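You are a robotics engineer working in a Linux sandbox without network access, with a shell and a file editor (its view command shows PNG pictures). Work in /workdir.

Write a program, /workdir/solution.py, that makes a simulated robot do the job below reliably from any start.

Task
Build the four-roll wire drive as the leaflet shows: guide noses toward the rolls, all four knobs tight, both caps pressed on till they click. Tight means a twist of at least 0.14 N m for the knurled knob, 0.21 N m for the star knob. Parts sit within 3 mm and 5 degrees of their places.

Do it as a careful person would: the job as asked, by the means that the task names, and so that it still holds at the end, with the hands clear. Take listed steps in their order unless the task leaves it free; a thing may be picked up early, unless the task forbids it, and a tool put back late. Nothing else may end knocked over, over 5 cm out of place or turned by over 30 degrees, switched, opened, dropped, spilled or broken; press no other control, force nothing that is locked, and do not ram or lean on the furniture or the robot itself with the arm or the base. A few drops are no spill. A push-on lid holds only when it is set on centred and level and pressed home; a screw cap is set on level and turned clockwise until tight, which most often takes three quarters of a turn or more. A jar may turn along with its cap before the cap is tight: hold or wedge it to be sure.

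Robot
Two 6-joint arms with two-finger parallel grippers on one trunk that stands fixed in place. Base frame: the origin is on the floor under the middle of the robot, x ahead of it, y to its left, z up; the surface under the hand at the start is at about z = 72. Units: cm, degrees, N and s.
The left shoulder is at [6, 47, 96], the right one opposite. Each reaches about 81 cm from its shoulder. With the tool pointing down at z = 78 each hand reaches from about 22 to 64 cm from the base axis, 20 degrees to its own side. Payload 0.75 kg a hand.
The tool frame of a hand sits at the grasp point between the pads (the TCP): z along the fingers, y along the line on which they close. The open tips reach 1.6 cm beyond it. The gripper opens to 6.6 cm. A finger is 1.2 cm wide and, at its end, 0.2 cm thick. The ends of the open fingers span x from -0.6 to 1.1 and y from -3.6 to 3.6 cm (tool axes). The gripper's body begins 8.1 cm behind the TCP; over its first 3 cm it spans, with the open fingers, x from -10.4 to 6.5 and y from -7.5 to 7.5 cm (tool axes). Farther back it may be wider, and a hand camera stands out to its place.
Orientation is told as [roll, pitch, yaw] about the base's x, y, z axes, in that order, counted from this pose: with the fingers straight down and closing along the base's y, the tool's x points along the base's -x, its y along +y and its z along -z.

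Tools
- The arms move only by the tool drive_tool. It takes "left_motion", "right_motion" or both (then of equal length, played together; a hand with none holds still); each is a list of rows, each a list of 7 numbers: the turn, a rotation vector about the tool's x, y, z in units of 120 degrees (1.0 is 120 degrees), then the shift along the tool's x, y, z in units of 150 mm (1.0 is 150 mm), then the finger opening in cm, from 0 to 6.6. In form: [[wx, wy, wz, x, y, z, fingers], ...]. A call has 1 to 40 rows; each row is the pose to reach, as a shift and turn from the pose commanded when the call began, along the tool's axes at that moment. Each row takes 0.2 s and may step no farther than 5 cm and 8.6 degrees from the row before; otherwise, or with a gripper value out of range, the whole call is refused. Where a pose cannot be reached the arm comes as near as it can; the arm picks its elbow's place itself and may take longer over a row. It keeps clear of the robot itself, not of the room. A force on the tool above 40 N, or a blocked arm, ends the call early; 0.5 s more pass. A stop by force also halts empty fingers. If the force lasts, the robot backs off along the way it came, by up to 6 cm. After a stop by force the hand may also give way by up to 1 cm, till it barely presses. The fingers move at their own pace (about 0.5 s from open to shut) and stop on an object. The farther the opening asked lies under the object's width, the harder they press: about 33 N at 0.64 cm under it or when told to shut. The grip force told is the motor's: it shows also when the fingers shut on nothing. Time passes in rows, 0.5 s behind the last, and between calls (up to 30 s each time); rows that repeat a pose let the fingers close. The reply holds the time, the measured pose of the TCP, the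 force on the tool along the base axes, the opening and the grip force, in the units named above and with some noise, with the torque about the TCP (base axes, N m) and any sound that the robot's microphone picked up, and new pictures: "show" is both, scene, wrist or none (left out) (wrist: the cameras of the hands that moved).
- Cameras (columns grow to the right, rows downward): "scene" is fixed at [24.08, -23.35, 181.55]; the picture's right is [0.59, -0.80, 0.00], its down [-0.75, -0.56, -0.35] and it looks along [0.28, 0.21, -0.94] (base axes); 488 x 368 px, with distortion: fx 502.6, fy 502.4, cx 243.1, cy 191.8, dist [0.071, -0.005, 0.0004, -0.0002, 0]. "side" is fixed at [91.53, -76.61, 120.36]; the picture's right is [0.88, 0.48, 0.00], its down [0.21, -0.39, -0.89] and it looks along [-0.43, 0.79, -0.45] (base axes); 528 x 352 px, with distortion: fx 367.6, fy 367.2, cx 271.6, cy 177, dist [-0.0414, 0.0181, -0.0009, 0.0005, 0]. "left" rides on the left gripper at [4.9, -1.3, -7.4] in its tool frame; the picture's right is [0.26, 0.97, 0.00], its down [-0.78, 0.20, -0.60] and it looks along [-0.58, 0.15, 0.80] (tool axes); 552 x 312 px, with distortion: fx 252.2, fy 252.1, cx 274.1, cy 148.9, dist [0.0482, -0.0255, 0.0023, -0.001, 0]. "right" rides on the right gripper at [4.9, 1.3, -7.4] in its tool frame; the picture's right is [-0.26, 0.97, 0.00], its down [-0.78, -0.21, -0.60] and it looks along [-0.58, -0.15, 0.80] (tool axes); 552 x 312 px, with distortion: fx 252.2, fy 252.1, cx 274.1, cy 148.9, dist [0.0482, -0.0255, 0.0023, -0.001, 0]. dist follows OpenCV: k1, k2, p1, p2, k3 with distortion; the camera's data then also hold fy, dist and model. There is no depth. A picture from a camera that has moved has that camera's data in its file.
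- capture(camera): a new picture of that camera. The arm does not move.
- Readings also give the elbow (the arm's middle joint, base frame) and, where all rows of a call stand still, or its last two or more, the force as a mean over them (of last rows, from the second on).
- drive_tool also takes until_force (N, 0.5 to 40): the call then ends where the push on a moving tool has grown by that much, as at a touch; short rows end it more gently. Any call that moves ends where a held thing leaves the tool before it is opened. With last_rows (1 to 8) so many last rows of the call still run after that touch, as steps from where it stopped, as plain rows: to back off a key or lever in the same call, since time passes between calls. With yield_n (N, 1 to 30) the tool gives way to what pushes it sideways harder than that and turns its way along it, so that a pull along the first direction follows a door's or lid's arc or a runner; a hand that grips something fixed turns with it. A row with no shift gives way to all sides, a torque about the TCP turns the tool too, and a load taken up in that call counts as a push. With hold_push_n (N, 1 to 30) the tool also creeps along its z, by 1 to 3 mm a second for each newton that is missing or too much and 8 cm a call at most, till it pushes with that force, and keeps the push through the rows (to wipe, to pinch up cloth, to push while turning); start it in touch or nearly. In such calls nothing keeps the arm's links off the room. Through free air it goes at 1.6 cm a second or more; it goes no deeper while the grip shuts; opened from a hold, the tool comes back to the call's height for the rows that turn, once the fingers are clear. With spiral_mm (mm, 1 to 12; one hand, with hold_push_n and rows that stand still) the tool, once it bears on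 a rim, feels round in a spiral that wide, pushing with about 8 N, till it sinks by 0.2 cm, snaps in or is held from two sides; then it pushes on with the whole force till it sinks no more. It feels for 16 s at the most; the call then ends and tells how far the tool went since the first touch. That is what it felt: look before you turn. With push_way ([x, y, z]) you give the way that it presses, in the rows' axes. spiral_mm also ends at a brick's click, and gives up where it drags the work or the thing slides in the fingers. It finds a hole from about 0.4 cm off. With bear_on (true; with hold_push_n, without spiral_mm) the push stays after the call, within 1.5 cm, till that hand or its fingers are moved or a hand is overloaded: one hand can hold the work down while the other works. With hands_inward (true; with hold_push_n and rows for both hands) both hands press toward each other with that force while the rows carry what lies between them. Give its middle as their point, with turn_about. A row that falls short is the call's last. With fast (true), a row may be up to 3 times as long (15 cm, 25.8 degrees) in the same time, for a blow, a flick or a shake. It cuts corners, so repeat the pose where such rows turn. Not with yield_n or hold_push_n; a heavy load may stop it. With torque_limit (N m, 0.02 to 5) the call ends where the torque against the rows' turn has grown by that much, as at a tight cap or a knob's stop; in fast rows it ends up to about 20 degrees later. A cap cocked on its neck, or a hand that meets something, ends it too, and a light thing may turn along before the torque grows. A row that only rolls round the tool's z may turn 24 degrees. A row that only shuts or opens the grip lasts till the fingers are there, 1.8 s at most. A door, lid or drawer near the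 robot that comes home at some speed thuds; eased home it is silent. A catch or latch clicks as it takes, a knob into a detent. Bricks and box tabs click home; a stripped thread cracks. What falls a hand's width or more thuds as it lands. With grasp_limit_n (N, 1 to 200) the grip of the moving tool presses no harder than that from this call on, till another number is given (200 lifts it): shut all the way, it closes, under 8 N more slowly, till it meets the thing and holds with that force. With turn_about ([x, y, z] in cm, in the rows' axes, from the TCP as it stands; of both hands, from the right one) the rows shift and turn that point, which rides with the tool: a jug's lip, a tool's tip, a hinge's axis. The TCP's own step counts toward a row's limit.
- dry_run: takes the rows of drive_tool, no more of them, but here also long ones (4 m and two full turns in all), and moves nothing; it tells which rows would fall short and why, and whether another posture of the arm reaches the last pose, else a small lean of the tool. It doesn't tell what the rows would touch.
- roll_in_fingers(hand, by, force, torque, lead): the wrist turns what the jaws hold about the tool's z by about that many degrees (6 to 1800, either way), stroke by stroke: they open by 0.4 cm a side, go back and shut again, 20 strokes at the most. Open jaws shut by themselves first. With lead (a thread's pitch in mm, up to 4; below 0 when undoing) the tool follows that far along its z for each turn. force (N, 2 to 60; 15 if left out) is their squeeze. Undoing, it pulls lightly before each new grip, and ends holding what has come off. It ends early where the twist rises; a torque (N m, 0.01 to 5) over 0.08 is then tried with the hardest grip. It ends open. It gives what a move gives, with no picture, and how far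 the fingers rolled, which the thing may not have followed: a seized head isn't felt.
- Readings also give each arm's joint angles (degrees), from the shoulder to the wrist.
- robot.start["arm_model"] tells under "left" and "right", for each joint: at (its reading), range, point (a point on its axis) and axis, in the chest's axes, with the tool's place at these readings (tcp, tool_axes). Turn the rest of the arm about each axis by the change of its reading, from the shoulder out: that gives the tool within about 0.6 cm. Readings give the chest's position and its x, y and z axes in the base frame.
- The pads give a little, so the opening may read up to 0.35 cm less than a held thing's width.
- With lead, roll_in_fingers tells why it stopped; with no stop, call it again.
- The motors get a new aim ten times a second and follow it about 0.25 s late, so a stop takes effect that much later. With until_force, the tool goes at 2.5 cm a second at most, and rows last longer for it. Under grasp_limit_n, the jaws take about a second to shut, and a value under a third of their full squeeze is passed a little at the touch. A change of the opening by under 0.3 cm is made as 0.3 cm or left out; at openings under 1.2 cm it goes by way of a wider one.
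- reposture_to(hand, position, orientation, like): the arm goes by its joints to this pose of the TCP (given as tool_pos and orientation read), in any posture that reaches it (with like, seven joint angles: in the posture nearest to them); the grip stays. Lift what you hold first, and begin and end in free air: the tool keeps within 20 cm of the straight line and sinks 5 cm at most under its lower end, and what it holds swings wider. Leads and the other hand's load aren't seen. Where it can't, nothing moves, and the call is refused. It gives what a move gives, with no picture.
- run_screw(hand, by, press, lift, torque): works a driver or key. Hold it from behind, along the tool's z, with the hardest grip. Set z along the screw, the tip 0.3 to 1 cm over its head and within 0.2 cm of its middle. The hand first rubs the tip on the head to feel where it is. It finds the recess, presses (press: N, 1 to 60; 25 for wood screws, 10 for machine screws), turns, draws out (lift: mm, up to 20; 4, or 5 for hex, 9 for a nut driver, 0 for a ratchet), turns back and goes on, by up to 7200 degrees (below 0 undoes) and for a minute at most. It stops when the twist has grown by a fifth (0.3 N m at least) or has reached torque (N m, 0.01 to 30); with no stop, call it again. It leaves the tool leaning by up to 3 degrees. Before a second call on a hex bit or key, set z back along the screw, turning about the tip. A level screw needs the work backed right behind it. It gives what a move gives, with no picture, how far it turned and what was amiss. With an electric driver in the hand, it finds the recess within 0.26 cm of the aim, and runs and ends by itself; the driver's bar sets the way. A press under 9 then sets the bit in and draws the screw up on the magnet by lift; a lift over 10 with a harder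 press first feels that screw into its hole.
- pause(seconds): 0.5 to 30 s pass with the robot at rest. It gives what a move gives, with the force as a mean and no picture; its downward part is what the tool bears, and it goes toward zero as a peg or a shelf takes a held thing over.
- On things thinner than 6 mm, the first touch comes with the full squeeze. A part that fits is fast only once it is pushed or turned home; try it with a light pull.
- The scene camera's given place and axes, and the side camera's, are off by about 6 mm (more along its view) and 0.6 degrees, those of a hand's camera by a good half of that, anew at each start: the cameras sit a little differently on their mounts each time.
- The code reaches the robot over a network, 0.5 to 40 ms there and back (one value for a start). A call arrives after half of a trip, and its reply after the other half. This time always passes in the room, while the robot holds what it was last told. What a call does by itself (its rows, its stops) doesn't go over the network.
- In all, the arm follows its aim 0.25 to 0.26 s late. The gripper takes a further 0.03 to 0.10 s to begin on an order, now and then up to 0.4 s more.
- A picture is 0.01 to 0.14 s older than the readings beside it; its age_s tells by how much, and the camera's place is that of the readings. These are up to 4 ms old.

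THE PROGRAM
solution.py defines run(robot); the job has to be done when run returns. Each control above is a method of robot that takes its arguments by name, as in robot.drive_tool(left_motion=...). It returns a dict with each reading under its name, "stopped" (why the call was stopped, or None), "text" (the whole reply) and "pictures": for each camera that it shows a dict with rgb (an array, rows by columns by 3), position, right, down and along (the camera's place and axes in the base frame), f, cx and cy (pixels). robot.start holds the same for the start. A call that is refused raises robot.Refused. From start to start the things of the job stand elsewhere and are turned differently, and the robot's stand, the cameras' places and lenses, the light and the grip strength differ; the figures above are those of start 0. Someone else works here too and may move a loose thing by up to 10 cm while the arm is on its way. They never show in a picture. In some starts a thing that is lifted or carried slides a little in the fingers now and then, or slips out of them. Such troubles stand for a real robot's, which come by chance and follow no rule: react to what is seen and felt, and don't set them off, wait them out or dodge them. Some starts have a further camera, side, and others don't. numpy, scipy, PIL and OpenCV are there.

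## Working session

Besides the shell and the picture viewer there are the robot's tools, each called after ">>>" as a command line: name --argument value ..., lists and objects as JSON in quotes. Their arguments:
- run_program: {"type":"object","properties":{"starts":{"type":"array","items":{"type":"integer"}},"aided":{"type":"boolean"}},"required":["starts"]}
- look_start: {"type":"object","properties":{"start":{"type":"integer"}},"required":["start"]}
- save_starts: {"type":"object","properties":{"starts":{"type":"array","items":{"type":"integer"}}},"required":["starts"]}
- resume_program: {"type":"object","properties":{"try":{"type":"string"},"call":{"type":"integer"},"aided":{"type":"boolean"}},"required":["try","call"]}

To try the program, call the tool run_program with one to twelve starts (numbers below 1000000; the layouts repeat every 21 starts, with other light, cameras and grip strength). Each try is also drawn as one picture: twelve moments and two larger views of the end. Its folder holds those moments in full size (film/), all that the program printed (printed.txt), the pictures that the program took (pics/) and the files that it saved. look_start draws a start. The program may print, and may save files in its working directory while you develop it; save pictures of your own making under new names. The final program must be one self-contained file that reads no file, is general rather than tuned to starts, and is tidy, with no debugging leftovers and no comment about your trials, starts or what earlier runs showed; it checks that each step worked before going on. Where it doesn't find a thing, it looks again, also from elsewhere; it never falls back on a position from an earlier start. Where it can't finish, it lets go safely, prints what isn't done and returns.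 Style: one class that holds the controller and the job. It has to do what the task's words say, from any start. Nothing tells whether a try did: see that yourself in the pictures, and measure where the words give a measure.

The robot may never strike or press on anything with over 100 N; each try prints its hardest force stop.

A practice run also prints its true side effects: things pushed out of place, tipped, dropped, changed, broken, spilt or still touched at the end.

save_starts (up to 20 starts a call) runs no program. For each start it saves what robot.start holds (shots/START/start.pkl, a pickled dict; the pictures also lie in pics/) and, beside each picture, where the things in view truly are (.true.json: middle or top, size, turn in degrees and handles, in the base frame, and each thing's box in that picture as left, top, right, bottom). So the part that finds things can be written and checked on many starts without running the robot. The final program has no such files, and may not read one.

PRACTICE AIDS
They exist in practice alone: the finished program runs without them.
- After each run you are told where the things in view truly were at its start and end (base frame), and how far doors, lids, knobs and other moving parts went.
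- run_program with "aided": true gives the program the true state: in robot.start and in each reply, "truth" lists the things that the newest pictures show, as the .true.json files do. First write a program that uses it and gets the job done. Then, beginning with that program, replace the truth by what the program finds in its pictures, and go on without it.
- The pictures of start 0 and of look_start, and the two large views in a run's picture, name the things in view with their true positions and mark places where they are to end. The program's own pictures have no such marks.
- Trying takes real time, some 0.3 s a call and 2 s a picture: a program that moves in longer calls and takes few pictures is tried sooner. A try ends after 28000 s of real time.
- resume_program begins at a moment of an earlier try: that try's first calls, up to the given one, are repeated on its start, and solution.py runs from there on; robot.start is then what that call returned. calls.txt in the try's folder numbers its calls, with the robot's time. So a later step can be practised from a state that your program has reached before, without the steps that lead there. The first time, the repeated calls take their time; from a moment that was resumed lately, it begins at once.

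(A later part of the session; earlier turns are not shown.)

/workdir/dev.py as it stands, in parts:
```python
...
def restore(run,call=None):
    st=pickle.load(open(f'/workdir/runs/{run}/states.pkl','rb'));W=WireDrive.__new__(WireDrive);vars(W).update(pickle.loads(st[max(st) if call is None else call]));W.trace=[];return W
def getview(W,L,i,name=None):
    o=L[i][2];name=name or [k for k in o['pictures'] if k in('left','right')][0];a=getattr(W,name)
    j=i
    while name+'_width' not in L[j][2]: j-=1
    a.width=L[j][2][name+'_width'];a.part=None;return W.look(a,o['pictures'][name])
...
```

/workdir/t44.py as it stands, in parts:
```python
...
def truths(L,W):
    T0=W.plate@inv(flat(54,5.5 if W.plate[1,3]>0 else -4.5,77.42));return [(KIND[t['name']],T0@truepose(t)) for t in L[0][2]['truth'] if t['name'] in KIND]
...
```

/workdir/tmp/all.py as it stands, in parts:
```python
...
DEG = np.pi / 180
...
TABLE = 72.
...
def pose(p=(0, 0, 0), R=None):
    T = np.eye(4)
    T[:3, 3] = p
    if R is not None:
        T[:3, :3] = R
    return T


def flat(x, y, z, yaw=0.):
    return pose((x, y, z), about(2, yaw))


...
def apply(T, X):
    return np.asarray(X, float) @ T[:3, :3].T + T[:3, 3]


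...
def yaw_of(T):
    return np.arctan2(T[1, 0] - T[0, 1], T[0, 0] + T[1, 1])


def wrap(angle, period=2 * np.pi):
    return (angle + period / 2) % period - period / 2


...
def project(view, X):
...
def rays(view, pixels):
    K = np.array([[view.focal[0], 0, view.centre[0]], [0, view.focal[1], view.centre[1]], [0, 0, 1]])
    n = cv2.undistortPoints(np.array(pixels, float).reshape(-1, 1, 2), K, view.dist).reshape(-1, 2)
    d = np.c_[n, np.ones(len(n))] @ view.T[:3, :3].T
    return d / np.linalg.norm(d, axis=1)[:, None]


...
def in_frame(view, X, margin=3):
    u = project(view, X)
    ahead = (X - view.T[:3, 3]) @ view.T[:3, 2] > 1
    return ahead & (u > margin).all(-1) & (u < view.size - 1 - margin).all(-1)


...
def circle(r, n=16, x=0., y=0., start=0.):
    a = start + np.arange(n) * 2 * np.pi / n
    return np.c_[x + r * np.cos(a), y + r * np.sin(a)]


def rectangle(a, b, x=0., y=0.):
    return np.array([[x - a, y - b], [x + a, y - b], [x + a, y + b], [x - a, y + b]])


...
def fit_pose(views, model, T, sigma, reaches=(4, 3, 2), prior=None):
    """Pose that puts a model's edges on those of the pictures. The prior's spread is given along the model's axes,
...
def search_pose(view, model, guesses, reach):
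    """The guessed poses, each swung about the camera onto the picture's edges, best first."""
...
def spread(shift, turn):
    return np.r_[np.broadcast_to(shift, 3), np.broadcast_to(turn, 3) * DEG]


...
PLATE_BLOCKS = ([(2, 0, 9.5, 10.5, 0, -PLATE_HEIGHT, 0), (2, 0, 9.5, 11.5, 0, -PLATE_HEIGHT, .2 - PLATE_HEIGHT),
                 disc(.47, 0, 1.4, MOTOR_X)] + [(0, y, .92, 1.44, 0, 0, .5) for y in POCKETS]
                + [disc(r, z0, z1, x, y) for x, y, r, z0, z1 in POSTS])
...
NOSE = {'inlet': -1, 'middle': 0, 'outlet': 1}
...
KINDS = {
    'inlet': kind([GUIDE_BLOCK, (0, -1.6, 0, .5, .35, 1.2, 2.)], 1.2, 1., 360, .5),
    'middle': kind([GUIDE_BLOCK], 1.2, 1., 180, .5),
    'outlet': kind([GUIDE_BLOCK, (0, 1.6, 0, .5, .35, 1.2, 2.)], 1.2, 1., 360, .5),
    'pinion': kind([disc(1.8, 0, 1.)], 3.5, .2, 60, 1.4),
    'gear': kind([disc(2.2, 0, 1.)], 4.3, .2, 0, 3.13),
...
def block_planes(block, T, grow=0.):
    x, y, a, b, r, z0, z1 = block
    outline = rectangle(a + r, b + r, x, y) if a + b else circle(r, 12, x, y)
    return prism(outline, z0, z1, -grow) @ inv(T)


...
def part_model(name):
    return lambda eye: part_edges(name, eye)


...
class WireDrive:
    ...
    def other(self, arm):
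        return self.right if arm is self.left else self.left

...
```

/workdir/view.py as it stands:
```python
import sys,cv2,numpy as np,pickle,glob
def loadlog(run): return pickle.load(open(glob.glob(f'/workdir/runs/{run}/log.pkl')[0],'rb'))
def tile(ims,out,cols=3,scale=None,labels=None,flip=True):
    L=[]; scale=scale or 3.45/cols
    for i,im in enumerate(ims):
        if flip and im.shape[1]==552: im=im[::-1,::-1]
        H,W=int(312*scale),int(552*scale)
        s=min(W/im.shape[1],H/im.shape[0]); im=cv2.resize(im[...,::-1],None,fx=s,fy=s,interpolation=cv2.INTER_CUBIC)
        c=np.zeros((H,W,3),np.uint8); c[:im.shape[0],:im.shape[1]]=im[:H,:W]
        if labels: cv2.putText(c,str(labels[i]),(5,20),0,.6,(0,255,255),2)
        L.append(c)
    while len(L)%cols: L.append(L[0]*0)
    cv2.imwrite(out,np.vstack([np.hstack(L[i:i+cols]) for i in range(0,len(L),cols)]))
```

View /workdir/tmp/a.png

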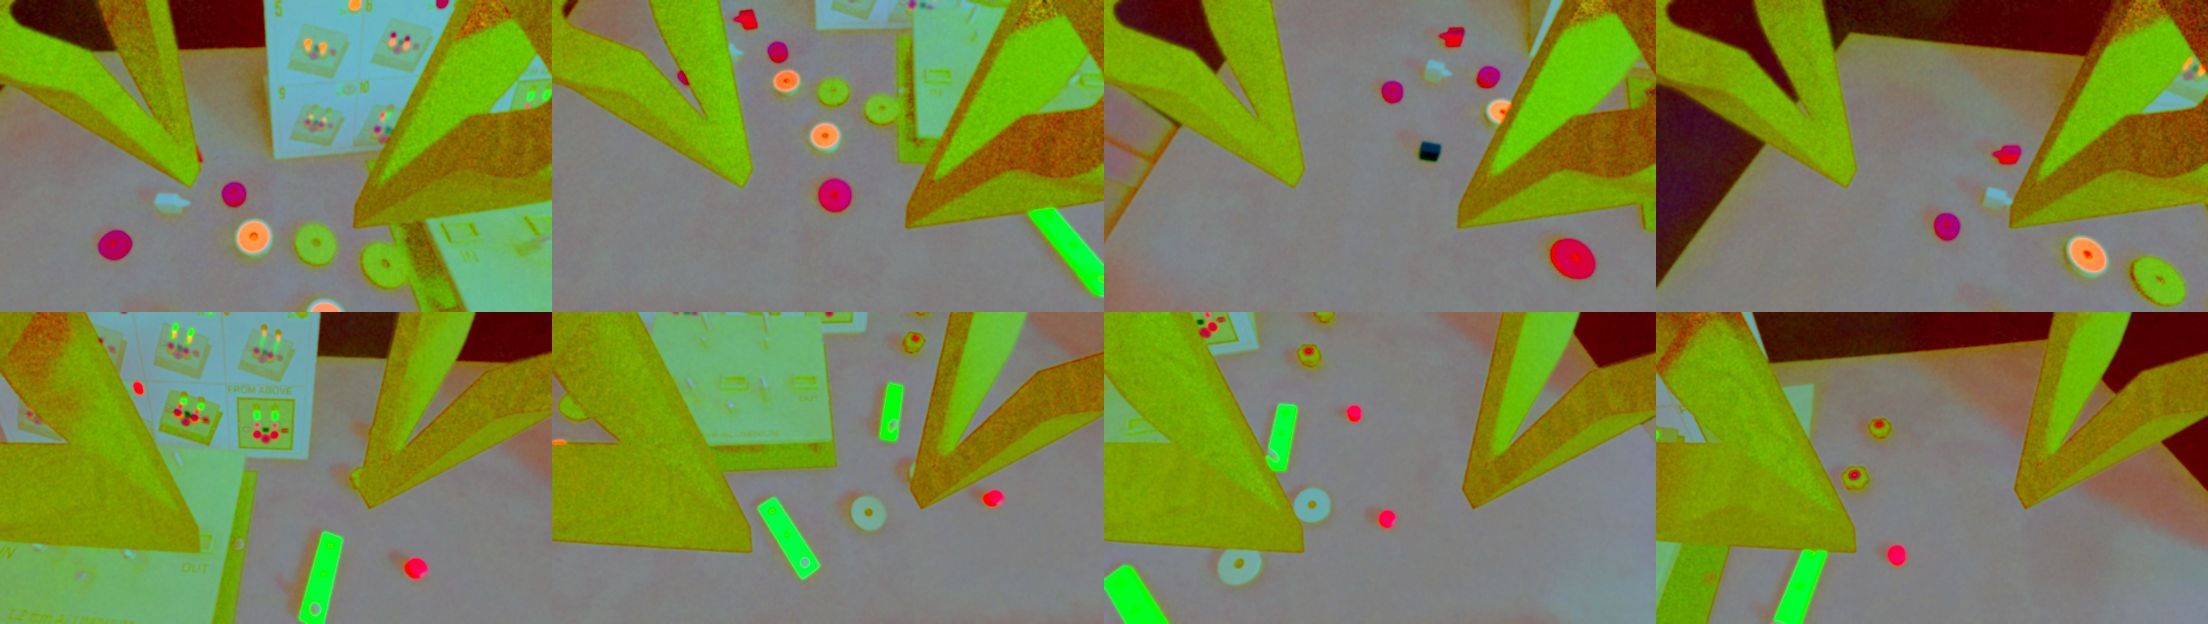

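```bash
cd /workdir && cat > src/d_spot.py <<'E'


# ---------------------------------------------------------------- colours and silhouettes
# A tone is a colour relative to the table around it: redness, blueness and brightness, as logarithms.

TONES = {'inlet': (-.04, .1, .35), 'middle': (-.59, -.28, -.5), 'outlet': (.17, -.62, -.75),
         'pinion': (.23, -.74, -.55), 'gear': (-.04, .14, -.75), 'drive': (1., -.01, -.48), 'knurl': (.11, -1.02, -.15),
         'arm': (-.6, .6, -.35), 'star': (-.01, .07, -.8), 'press': (-.05, .11, .25), 'cap': (.44, -.38, -.2)}
TONE_SPREAD = np.array([.12, .22, .3])
FAMILIES = (('inlet', 'press'), ('gear', 'star'), ('outlet', 'pinion', 'knurl', 'cap'), ('middle',), ('drive',), ('arm',))


def corners(block):
    x, y, a, b, r, z0, z1 = block
    outline = rectangle(a + r, b + r, x, y) if a + b else circle(r, 20, x, y)
    return np.array([(*point, z) for point in outline for z in (z0, z1)])


def paint(view, hulls):
    """Mask of the pixels that convex bodies cover; each is given by its corner points."""
    mask = np.zeros(view.rgb.shape[:2], np.uint8)
    for hull in hulls:
        if ((hull - view.T[:3, 3]) @ view.T[:3, 2]).min() > .3:
            cv2.fillConvexPoly(mask, cv2.convexHull((project(view, hull) * 8).astype(np.int32)), 1, shift=3)
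    return mask > 0


def silhouette(view, blocks, T):
    return paint(view, [apply(T, corners(block)) for block in blocks])


def grown(mask, pixels):
    return cv2.dilate(np.uint8(mask), cv2.getStructuringElement(cv2.MORPH_ELLIPSE, (2 * pixels + 1,) * 2)) > 0


def on_level(view, pixels, z):
    way, eye = rays(view, pixels), view.T[:3, 3]
    return eye + way * ((z - eye[2]) / np.minimum(way[:, 2], -.01))[:, None]


def read_tones(view, open_pixels):
    """Give a view the tone of each pixel, the open pixels over the table, and those that are not table."""
    image = np.log(cv2.GaussianBlur(view.rgb, (0, 0), .8) + 6)
    tone = np.dstack([image[..., 0] - image[..., 1], image[..., 2] - image[..., 1], image.mean(2)])
    small, size = tone[::4, ::4], tuple(map(int, view.size))
    X = on_level(view, np.stack(np.meshgrid(*[np.arange(0, n, 4) for n in size]), -1), TABLE)
    x, y = X[:, :2].T.reshape(2, *small.shape[:2])
    bare = open_pixels[::4, ::4] & (x > 26) & (x < 68) & (np.abs(y) < 48)
    table = np.median(small[bare] if bare.any() else small.reshape(-1, 3), 0)
    for sigma, slack in ((12, (.06, .1, .5)), (5, (.03, .05, .15))):
        w = np.float32(bare & (np.abs(small - table) < slack).all(2))[..., None]
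        table = (cv2.GaussianBlur(small * w, (0, 0), sigma) + .01 * table) / (cv2.GaussianBlur(w, (0, 0), sigma)[..., None] + .01)
    view.tone = tone - cv2.resize(np.float32(table), size)
    view.open = open_pixels & (cv2.resize(np.float32((x > 20) & (x < 84) & (np.abs(y) < 62)), size) > .5)
    red, blue, bright = view.tone.transpose(2, 0, 1)
    view.thing = view.open & ((blue > .055) | (blue < -.3) | (np.abs(red) > .2) | ((bright < -.55) & (blue > -.02)))


def patches(view):
    """Patches of one family of colours: the family, the middle pixel and the area in square centimetres."""
    misfit = [np.min([np.linalg.norm((view.tone - TONES[name]) / TONE_SPREAD, axis=2) for name in family], 0)
              for family in FAMILIES]
    nearest = np.argmin(misfit, 0)
    for i, family in enumerate(FAMILIES):
        mask = cv2.morphologyEx(np.uint8(view.thing & (nearest == i)), cv2.MORPH_OPEN, np.ones((4, 4), np.uint8))
        _, _, stats, middles = cv2.connectedComponentsWithStats(mask)
        for pixels, middle in zip(stats[1:, 4], middles[1:]):
            way = on_level(view, middle, TABLE + 1)[0] - view.T[:3, 3]
            yield family, middle, pixels * (way @ view.T[:3, 2]) ** 3 / np.linalg.norm(way) / view.focal.prod()


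def likeness(view, name, T):
    """How well a part at a pose explains the picture (0 to 1), and the share of it that is in open view."""
    body = silhouette(view, KINDS[name].blocks, T)
    seen, ring = body & view.open, grown(body, 5) & ~grown(body, 1) & view.open
    if seen.sum() < 20 or not ring.any():
        return 0., 0.
    misfit = np.linalg.norm((view.tone[seen] - TONES[name]) / TONE_SPREAD, axis=1)
    colour = np.exp(-np.percentile(misfit, 25) ** 2 / 8)
    whole = in_frame(view, apply(T, np.vstack([corners(block) for block in KINDS[name].blocks]))).mean()
    return colour * view.thing[seen].mean() ** 2 * (1 - view.thing[ring].mean()) ** 2, whole * seen.sum() / body.sum()


def spot_parts(view):
    """The parts that stand on the table in a view with tones: score, kind and pose."""
    found = []
    for family, middle, area in patches(view):
        options = []
        for name in family:
            shape, model = KINDS[name], part_model(name)
            inner = np.mean(corners(shape.blocks[0]), 0) + (0, .2 * NOSE.get(name, 0), 0)
            place = on_level(view, middle, TABLE + inner[2])[0]
            guesses = [pose(place) @ flat(0, 0, 0, turn) @ pose(-inner)
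                       for turn in np.arange(0, shape.period if shape.period > 2 else .1, 12 * DEG)]
            way = place - view.T[:3, 3]
            full = silhouette(view, shape.blocks, guesses[0]).sum() * (way @ view.T[:3, 2]) ** 3 / np.linalg.norm(way)
            if not .25 < area * view.focal.prod() / (full + 1) < 1.7:
                continue
            for T in search_pose(view, model, guesses, 14 if name == 'arm' else 7)[:4]:
                T = flat(*on_level(view, project(view, T[:3, 3]), TABLE)[0], yaw_of(T))
                fit = fit_pose([view], model, T, spread((1, 1, .05), (.3, .3, 8)), (4, 2))
                like, seen = likeness(view, name, fit.T)
                options.append((like * seen * fit.share, name, flat(*fit.T[:2, 3], TABLE, yaw_of(fit.T))))
        if options:
            found.append(max(options, key=lambda option: option[0]))
    return found
E
cat > t45.py <<'E'
from dev import *
from t44 import truths
import sys
for d in sorted(glob.glob('runs/019_*'))[int(sys.argv[1])::2]:
    run=d[5:];L=loadlog(run);W=restore(run);W.parts=[];P=truths(L,W);res={j:[] for j in range(len(P))};other=[];t0=time.time()
    for i,l in enumerate(L):
        if i and l[0]=='drive_tool' and l[2].get('pictures') and l[3]['note']=='survey':
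            v=getview(W,L,i);pl=grown(silhouette(v,PLATE_BLOCKS[:2],W.plate),2);read_tones(v,v.free&~pl)
            v.blockers+= [block_planes(b,W.plate) for b in PLATE_BLOCKS[:2]]
            for s,k,T in spot_parts(v):
                j=min(range(len(P)),key=lambda j:np.linalg.norm(P[j][1][:2,3]-T[:2,3]));e=np.linalg.norm(P[j][1][:2,3]-T[:2,3])
                if P[j][0]==k and e<1.2: res[j].append((s,e,wrap(yaw_of(T)-yaw_of(P[j][1]),KINDS[k].period)/DEG if KINDS[k].period>2 else 0))
                elif s>.06: other.append('%s %.2f (%.0f,%.0f)%s'%(k,s,*T[:2,3],'~'+P[j][0] if e<4 else ''))
    print(run,'%.1fs'%(time.time()-t0),'; '.join('%s %d %.2f %.1f %.0f'%(P[j][0],len(r),*max(r)) if r else P[j][0]+' NONE' for j,r in res.items() if not r or max(r)[0]<.5 or max(r)[1]>.45 or abs(max(r)[2])>4));print('   other',other)
E
python t45.py 0 > tmp/o0 & sleep 2; python t45.py 1; wait; cat tmp/o0
```

```text
019_start18 3.7s inlet 2 0.44 0.1 -1; outlet 3 0.39 0.1 0; drive NONE; star 2 0.26 0.3 0
   other ['inlet 0.10 (72,3)', 'press 0.09 (69,17)', 'inlet 0.08 (67,21)', 'inlet 0.10 (77,-1)', 'star 0.26 (64,-25)', 'star 0.06 (77,1)', 'star 0.16 (64,-25)', 'inlet 0.06 (76,-15)', 'star 0.34 (64,-25)', 'arm 0.26 (41,-15)']
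019_start27 3.6s outlet 2 0.34 0.4 -3; star 3 0.42 0.2 0
   other ['inlet 0.12 (50,16)~drive', 'inlet 0.07 (48,16)~drive', 'arm 0.25 (39,-9)~arm', 'inlet 0.32 (76,18)', 'cap 0.58 (56,-34)', 'press 0.07 (73,-22)', 'star 0.10 (75,-33)', 'cap 0.59 (56,-34)', 'arm 0.20 (42,-8)', 'star 0.17 (76,-33)', 'cap 0.70 (56,-34)', 'arm 0.57 (58,-25)']
019_start30 3.3s pinion NONE; inlet 1 0.27 0.2 1; outlet 1 0.32 0.2 -3; arm 1 0.30 0.5 -4; press 2 0.49 0.1 0; star 2 0.42 0.2 0
   other ['inlet 0.08 (73,13)', 'inlet 0.13 (75,24)', 'star 0.45 (61,-32)', 'cap 0.71 (56,-24)', 'inlet 0.17 (70,-16)', 'cap 0.63 (55,-24)', 'star 0.45 (61,-32)', 'cap 0.27 (55,-24)', 'star 0.42 (61,-32)', 'cap 0.73 (55,-24)']
019_start14 3.3s pinion NONE; inlet 2 0.09 0.0 1; outlet 3 0.37 0.1 -4; drive NONE; star 3 0.23 0.2 0; cap 1 0.18 0.6 0
   other ['inlet 0.18 (75,23)', 'star 0.30 (62,-25)', 'cap 0.71 (54,-37)', 'star 0.19 (62,-25)', 'star 0.27 (62,-25)', 'cap 0.66 (54,-37)', 'arm 0.30 (42,-14)', 'cap 0.70 (54,-37)']
019_start19 3.1s pinion 1 0.28 0.2 0; inlet 1 0.27 0.1 -1; outlet 2 0.40 0.3 -3; star 3 0.48 0.1 0
   other ['inlet 0.16 (71,5)', 'star 0.29 (63,-37)', 'cap 0.69 (60,-30)', 'inlet 0.09 (36,7)~drive', 'star 0.25 (63,-37)', 'cap 0.63 (60,-30)', 'star 0.31 (63,-37)', 'cap 0.51 (60,-30)']
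019_start3 3.0s inlet 2 0.36 0.2 -1; middle 1 0.26 0.1 -0; outlet 2 0.44 0.2 -2; star 2 0.37 0.1 0; knurl 1 0.35 0.1 0
   other ['star 0.08 (52,21)~gear', 'star 0.29 (53,-30)', 'arm 0.58 (54,-11)', 'outlet 0.13 (35,12)~pinion', 'cap 0.73 (45,-17)', 'inlet 0.08 (74,-26)', 'star 0.29 (53,-30)', 'inlet 0.07 (78,-26)', 'star 0.34 (53,-30)']
019_start33 3.0s pinion 1 0.17 0.1 0; inlet 1 0.12 0.1 0; outlet 3 0.41 0.3 1; star 1 0.31 0.0 0
   other ['star 0.35 (72,-33)', 'star 0.07 (75,-18)', 'cap 0.78 (47,-36)', 'star 0.34 (72,-32)', 'arm 0.23 (61,-23)']
```

```bash
cd /workdir; ls; wc -l src/*
```

```text
base.py
crop.py
dev.py
exp.py
exp2.py
exp3.py
kin.py
lib0.py
mk.py
mont.py
old
pics
pm.py
pp.py
runs
shots
solution.py
src
start0
t10.py
t11.py
t12.py
t13.py
t14.py
t15.py
t16.py
t17.py
t18.py
t19.py
t2.py
t20.py
t21.py
t22.py
t23.py
t24.py
t25.py
t26.py
t3.py
t30.py
t31.py
t32.py
t33.py
t34.py
t35.py
t36.py
t37.py
t38.py
t40.py
t41.py
t42.py
t43.py
t44.py
t45.py
t5.py
t6.py
t7.py
t8.py
t9.py
tmp
view.py
vis.py
vw.py
  134 src/a_geom.py
  199 src/b_vis.py
  217 src/c_shape.py
  106 src/d_spot.py
  311 src/e_core.py
  107 src/f_plan.py
  159 src/g_job.py
   38 src/x_dev.py
 1271 total
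```

```bash
cd /workdir; cat src/a_geom.py src/b_vis.py
```

```text
"""Builds the four-roll wire drive with two soft arms and their hand cameras."""
import time
from types import SimpleNamespace

import cv2
import numpy as np
from scipy.optimize import least_squares
from scipy.spatial import ConvexHull
from scipy.spatial.distance import cdist
from scipy.spatial.transform import Rotation

DEG = np.pi / 180
UP = np.array([0, 0, 1.])
DOWN_AXES = np.diag([-1., 1, -1])
LINK_TO_TOOL = np.array([[0, 0, 1.], [0, 1, 0], [-1, 0, 0]])
TABLE = 72.


# ---------------------------------------------------------------- poses and arm kinematics

def about(axis, angle):
    """Rotation about the x, y or z axis (0, 1, 2)."""
    i, j = (axis + 1) % 3, (axis + 2) % 3
    R = np.eye(3)
    R[i, i] = R[j, j] = np.cos(angle)
    R[j, i] = np.sin(angle)
    R[i, j] = -R[j, i]
    return R


def pose(p=(0, 0, 0), R=None):
    T = np.eye(4)
    T[:3, 3] = p
    if R is not None:
        T[:3, :3] = R
    return T


def flat(x, y, z, yaw=0.):
    return pose((x, y, z), about(2, yaw))


def inv(T):
    return pose(-T[:3, :3].T @ T[:3, 3], T[:3, :3].T)


def apply(T, X):
    return np.asarray(X, float) @ T[:3, :3].T + T[:3, 3]


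def lifted(T, dz):
    return pose((0, 0, dz)) @ T


def step(d):
    """Pose of a six-vector: shift and rotation vector."""
    return pose(d[:3], Rotation.from_rotvec(d[3:]).as_matrix())


def gap(A, B):
    """Six-vector from pose A to pose B, in A's axes."""
    D = inv(A) @ B
    return np.r_[D[:3, 3], Rotation.from_matrix(D[:3, :3]).as_rotvec()]


def blend(A, B, t):
    return A @ step(gap(A, B) * t)


def yaw_of(T):
    return np.arctan2(T[1, 0] - T[0, 1], T[0, 0] + T[1, 1])


def wrap(angle, period=2 * np.pi):
    return (angle + period / 2) % period - period / 2


def hand_axes(heading, tilt):
    """Tool axes with the fingers closing level and leaning forward along the heading."""
    return about(2, heading) @ about(1, -tilt) @ DOWN_AXES


def forward(arm, q, jacobian=False):
    """Tool pose for waist, shoulder, elbow, forearm roll, wrist pitch and tool roll."""
    R, p, axes, points = np.eye(3), arm.shoulder, [], []
    for axis, angle, length in zip((2, 1, 1, 0, 1, 0), q, arm.links):
        axes.append(R[:, axis])
        points.append(p)
        R = R @ about(axis, angle)
        p = p + R[:, 0] * length
    T = pose(p, R @ LINK_TO_TOOL)
    if not jacobian:
        return T
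    return T, np.vstack([np.cross(axes, p - np.array(points)).T, np.transpose(axes)])


def inverse(arm, T):
    """Elbow-up joint angles for a tool pose; out of reach, the elbow comes out straight."""
    _, upper, fore, _, _, hand = arm.links
    d = T[:3, 3] - hand * T[:3, 2] - arm.shoulder
    D = np.linalg.norm(d)
    waist = np.arctan2(d[1], d[0])
    elbow = np.arccos(np.clip((D * D - upper ** 2 - fore ** 2) / (2 * upper * fore), -1, 1))
    shoulder = -np.arcsin(d[2] / D) - np.arctan2(fore * np.sin(elbow), upper + fore * np.cos(elbow))
    M = (about(2, waist) @ about(1, shoulder + elbow)).T @ T[:3, :3] @ LINK_TO_TOOL.T
    return np.array([waist, shoulder, elbow, np.arctan2(M[1, 0], -M[2, 0]),
                     np.arccos(np.clip(M[0, 0], -1, 1)), np.arctan2(M[0, 1], M[0, 2])])


def tool_at(arm, q):
    """Where the tool truly is at the joint readings q."""
    return pose(arm.shift) @ forward(arm, q + arm.offset)


def joints_for(arm, T):
    """Joint readings at which the tool truly is at the pose T."""
    return inverse(arm, pose(-arm.shift) @ T) - arm.offset


def reach_margin(q):
    """Degrees that the joints keep from their limits and from the wrist's singularity."""
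    _, shoulder, elbow, roll, pitch, twist = q / DEG
    return min(-9.5 - shoulder, (elbow - 8) / 2, (pitch - 12) / 2, (120 - pitch) / 2, 150 - elbow,
               (150 - abs(roll)) / 4, (170 - abs(twist)) / 4)


def read_pose(reply, name):
    R = Rotation.from_euler('xyz', reply[name + '_orientation'], degrees=True).as_matrix()
    return pose(reply[name + '_tool_pos'], R @ DOWN_AXES)


def ease(n):
    t = np.arange(1, n + 1) / n
    return t * t * (3 - 2 * t)


# ---------------------------------------------------------------- pictures and edge fitting
# An edge model is an array of rows: a point, the edge's direction, and the way to its darker side.

def make_view(picture, T=None):
    if T is None:
        u, _, v = np.linalg.svd(np.transpose([picture['right'], picture['down'], picture['along']]))
        T = pose(picture['position'], u @ v)
    rgb = np.asarray(picture['rgb'], np.float32)
    return SimpleNamespace(
        T=T, rgb=rgb, light=cv2.GaussianBlur((rgb / 255) ** 2.2, (0, 0), .6), size=np.array(rgb.shape[1::-1]),
        focal=np.array([picture['f'], picture.get('fy', picture['f'])]),
        centre=np.array([picture['cx'], picture['cy']]),
        dist=np.array(picture.get('dist', [0] * 5), float), blockers=[], free=np.ones(rgb.shape[:2], bool))


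def project(view, X):
    Y = (np.asarray(X, float) - view.T[:3, 3]) @ view.T[:3, :3]
    z = np.maximum(Y[..., 2], .05)
    x, y, k = Y[..., 0] / z, Y[..., 1] / z, view.dist
    r = np.minimum(x * x + y * y, 2.2)
    d = 1 + r * (k[0] + r * (k[1] + r * k[4]))
    return np.stack([x * d + 2 * k[2] * x * y + k[3] * (r + 2 * x * x),
                     y * d + 2 * k[3] * x * y + k[2] * (r + 2 * y * y)], -1) * view.focal + view.centre


def rays(view, pixels):
    K = np.array([[view.focal[0], 0, view.centre[0]], [0, view.focal[1], view.centre[1]], [0, 0, 1]])
    n = cv2.undistortPoints(np.array(pixels, float).reshape(-1, 1, 2), K, view.dist).reshape(-1, 2)
    d = np.c_[n, np.ones(len(n))] @ view.T[:3, :3].T
    return d / np.linalg.norm(d, axis=1)[:, None]


def sample(image, pixels, how=cv2.INTER_CUBIC):
    m = pixels.astype(np.float32)
    return cv2.remap(image, m[..., 0], m[..., 1], how, borderMode=cv2.BORDER_REPLICATE)


def in_frame(view, X, margin=3):
    u = project(view, X)
    ahead = (X - view.T[:3, 3]) @ view.T[:3, 2] > 1
    return ahead & (u > margin).all(-1) & (u < view.size - 1 - margin).all(-1)


def hidden(X, eye, solids):
    """Which points lie behind one of the convex solids (rows of outward planes) as seen from the eye."""
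    out = np.zeros(len(X), bool)
    for S in solids:
        a, b = (eye - X) @ S[:, :3].T, -S[:, 3] - X @ S[:, :3].T
        t = b / np.where(np.abs(a) < 1e-9, 1e-9, a)
        out |= np.maximum(np.where(a < 0, t, -1).max(1), 0) < np.minimum(np.where(a >= 0, t, 2).min(1), 1)
    return out


def circle(r, n=16, x=0., y=0., start=0.):
    a = start + np.arange(n) * 2 * np.pi / n
    return np.c_[x + r * np.cos(a), y + r * np.sin(a)]


def rectangle(a, b, x=0., y=0.):
    return np.array([[x - a, y - b], [x + a, y - b], [x + a, y + b], [x - a, y + b]])


def prism(outline, z0, z1, shrink=.03):
    e = np.roll(outline, -1, 0) - outline
    n = np.c_[e[:, 1], -e[:, 0]] / np.linalg.norm(e, axis=1)[:, None]
    sides = np.c_[n, np.zeros(len(n)), shrink - (n * outline).sum(1)]
    return np.vstack([sides, [0, 0, 1, shrink - z1], [0, 0, -1, z0 + shrink]])


def line(a, b, n, dark=(0, 0, 0)):
    a, b = np.array(a, float), np.array(b, float)
    t = (.1 + .8 * (np.arange(n) + .5) / n)[:, None]
    return np.c_[a + (b - a) * t, np.tile(np.r_[(b - a) / np.linalg.norm(b - a), dark], (n, 1))]


def arc(r, z, n, middle=0., half=np.pi, x=0., y=0., out=0, up=0):
    a = middle + half * (2 * (np.arange(n) + .5) / n - 1)
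    c, s, o = np.cos(a), np.sin(a), np.ones(n)
    return np.c_[x + r * c, y + r * s, z * o, -s, c, 0 * o, out * c, out * s, up * o]


def flanks(r, z0, z1, n, eye, x=0., y=0., out=0):
    """The two outlines of an upright cylinder."""
    a = np.arctan2(eye[1] - y, eye[0] - x)
    h = np.arccos(min(1, r / np.hypot(eye[0] - x, eye[1] - y)))
    ways = [np.array([np.cos(b), np.sin(b), 0]) for b in (a - h, a + h)]
    return np.vstack([line((x, y, z0) + r * w, (x, y, z1) + r * w, n, out * w) for w in ways])


def visible_edges(view, model, T):
    """Model edges that the view can see, in the model's frame."""
    eye = apply(inv(T), view.T[:3, 3])
    E, solids = model(eye)
    X = apply(T, E[:, :3])
    return E[in_frame(view, X) & ~hidden(E[:, :3], eye, solids) & ~hidden(X, view.T[:3, 3], view.blockers)]


def edge_pixels(view, E, T):
    u = project(view, apply(T, E[:, :3]))
    t = project(view, apply(T, E[:, :3] + .01 * E[:, 3:6])) - u
    t /= np.linalg.norm(t, axis=1)[:, None] + 1e-12
    return u, t, np.c_[t[:, 1], -t[:, 0]]


def match_edges(view, E, T, reach):
    """For each model edge: the nearest picture edge across it, the normal, and whether there is one."""
    u, t, n = edge_pixels(view, E, T)
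    s = np.arange(-reach - 1, reach + 1.01, .5)
    P = sum(sample(view.light, u[:, None] + n[:, None] * s[:, None] + t[:, None] * k) for k in (-1, 0, 1)) / 3
    d, s = P[:, 2:] - P[:, :-2], s[1:-1]
    g = np.linalg.norm(d, axis=2)
    contrast = (g / (np.linalg.norm(P[:, 1:-1], axis=2) + .04))[:, 1:-1]
    darker = ((project(view, apply(T, E[:, :3] + .01 * E[:, 6:9])) - u) * n).sum(1)
    peak = (g[:, 1:-1] >= g[:, 2:]) & (g[:, 1:-1] > g[:, :-2]) & (contrast > .026)
    peak &= d[:, 1:-1].sum(2) * np.sign(darker)[:, None] <= 0
    score = np.where(peak, np.sqrt(contrast) * np.exp(-.5 * (s[1:-1] / (.6 * reach)) ** 2), 0)
    i, k, found = score.argmax(1) + 1, np.arange(len(u)), score.max(1) > 0
    a, b, c = g[k, i - 1], g[k, i], g[k, i + 1]
    offset = s[i] + .25 * (a - c) / np.minimum(a - 2 * b + c, -1e-9)
    return u + n * (offset * found)[:, None], n, found


def fit_pose(views, model, T, sigma, reaches=(4, 3, 2), prior=None):
    """Pose that puts a model's edges on those of the pictures. The prior's spread is given along the model's axes,
    or as a matrix whose columns are its independent errors."""
    prior, weight = T if prior is None else prior, np.linalg.inv(np.diag(sigma) if np.ndim(sigma) == 1 else sigma)
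    nudges = [step(k * 1e-4) for k in np.eye(6)]
    fit = SimpleNamespace(T=T, share=0., count=0, rows=np.zeros((1, 7)))
    for reach in reaches:
        matches = [(v, E, *match_edges(v, E, T, reach))
                   for v in views for E in [visible_edges(v, model, T)] if len(E)]
        if not matches:
            return fit
        found = np.hstack([m[4] for m in matches])
        for _ in range(3):
            across = [np.hstack([((project(v, apply(M, E[:, :3])) - u) * n).sum(1) for v, E, u, n, _ in matches])
                      for M in [T] + [T @ N for N in nudges]]
            e, J = -across[0], (np.array(across[1:]) - across[0]).T / 1e-4
            w = np.sqrt(found / (1 + (e / (.25 * reach)) ** 2)) / .5
            A = np.vstack([J * w[:, None], weight])
            d = np.linalg.lstsq(A, np.r_[e * w, weight @ gap(T, prior)], rcond=None)[0]
            T, e = T @ step(d), e - J @ d
    good = np.split(found & (np.abs(e) < .9), np.cumsum([len(m[1]) for m in matches])[:-1])
    return SimpleNamespace(T=T, share=min((g.sum() + 1) / (len(g) + 2) for g in good), count=len(e),
                           rows=np.c_[J, e] * w[:, None])


def edge_field(view):
    """Edge directions of a picture as doubled angles, weighted by a saturating strength."""
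    if not hasattr(view, 'field'):
        image = cv2.GaussianBlur(view.rgb, (0, 0), 1.)
        scale = 8 * (np.linalg.norm(image, axis=2, keepdims=True) + 40)
        gx, gy = cv2.Sobel(image, cv2.CV_32F, 1, 0) / scale, cv2.Sobel(image, cv2.CV_32F, 0, 1) / scale
        xx, xy, yy = (gx * gx).sum(2), (gx * gy).sum(2), (gy * gy).sum(2)
        m = np.sqrt(xx + yy) + 1e-6
        view.field = np.dstack([xx - yy, 2 * xy]) * (view.free / (m + .02) / m)[..., None].astype(np.float32)
    return view.field


def best_shift(view, E, T, reach):
    """Picture shift that lays most model edges on picture edges, and its score."""
    u, _, n = edge_pixels(view, E, T)
    field = np.pad(edge_field(view), ((reach, reach), (reach, reach), (0, 0)))
    w = 2 * reach + 1
    score = np.zeros((w, w), np.float32)
    for (x, y), (nx, ny) in zip(np.round(u).astype(int), n):
        score += field[y:y + w, x:x + w] @ np.float32([nx * nx - ny * ny, 2 * nx * ny])
    row, column = np.unravel_index(score.argmax(), score.shape)
    return np.array([column, row]) - reach, score.max() / (len(u) + 10)


def search_pose(view, model, guesses, reach):
    """The guessed poses, each swung about the camera onto the picture's edges, best first."""
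    eye, ranked = view.T[:3, 3], []
    for T in guesses:
        E = visible_edges(view, model, T)
        if len(E) >= 10:
            shift, score = best_shift(view, E, T, reach)
            u = project(view, apply(T, E[:, :3])).mean(0)
            swing = step(np.r_[eye, np.cross(*rays(view, [u, u + shift]))]) @ pose(-eye)
            ranked.append((score, swing @ T))
    return [T for _, T in sorted(ranked, key=lambda entry: -entry[0])]


def best_fit(fits):
    return max(fits, key=lambda fit: fit.share, default=SimpleNamespace(T=np.eye(4), share=0., count=0))


def condense(fit, errors):
    """A fit as seven-column rows [A | b] with cost |A d - b|, loosened by the model's own errors (columns)."""
    rows = np.linalg.qr(fit.rows, mode='r')[:6]
    A = rows[:, :6] @ errors
    return np.linalg.solve(np.linalg.cholesky(np.eye(len(rows)) + A @ A.T), rows)


def spread(shift, turn):
    return np.r_[np.broadcast_to(shift, 3), np.broadcast_to(turn, 3) * DEG]
```

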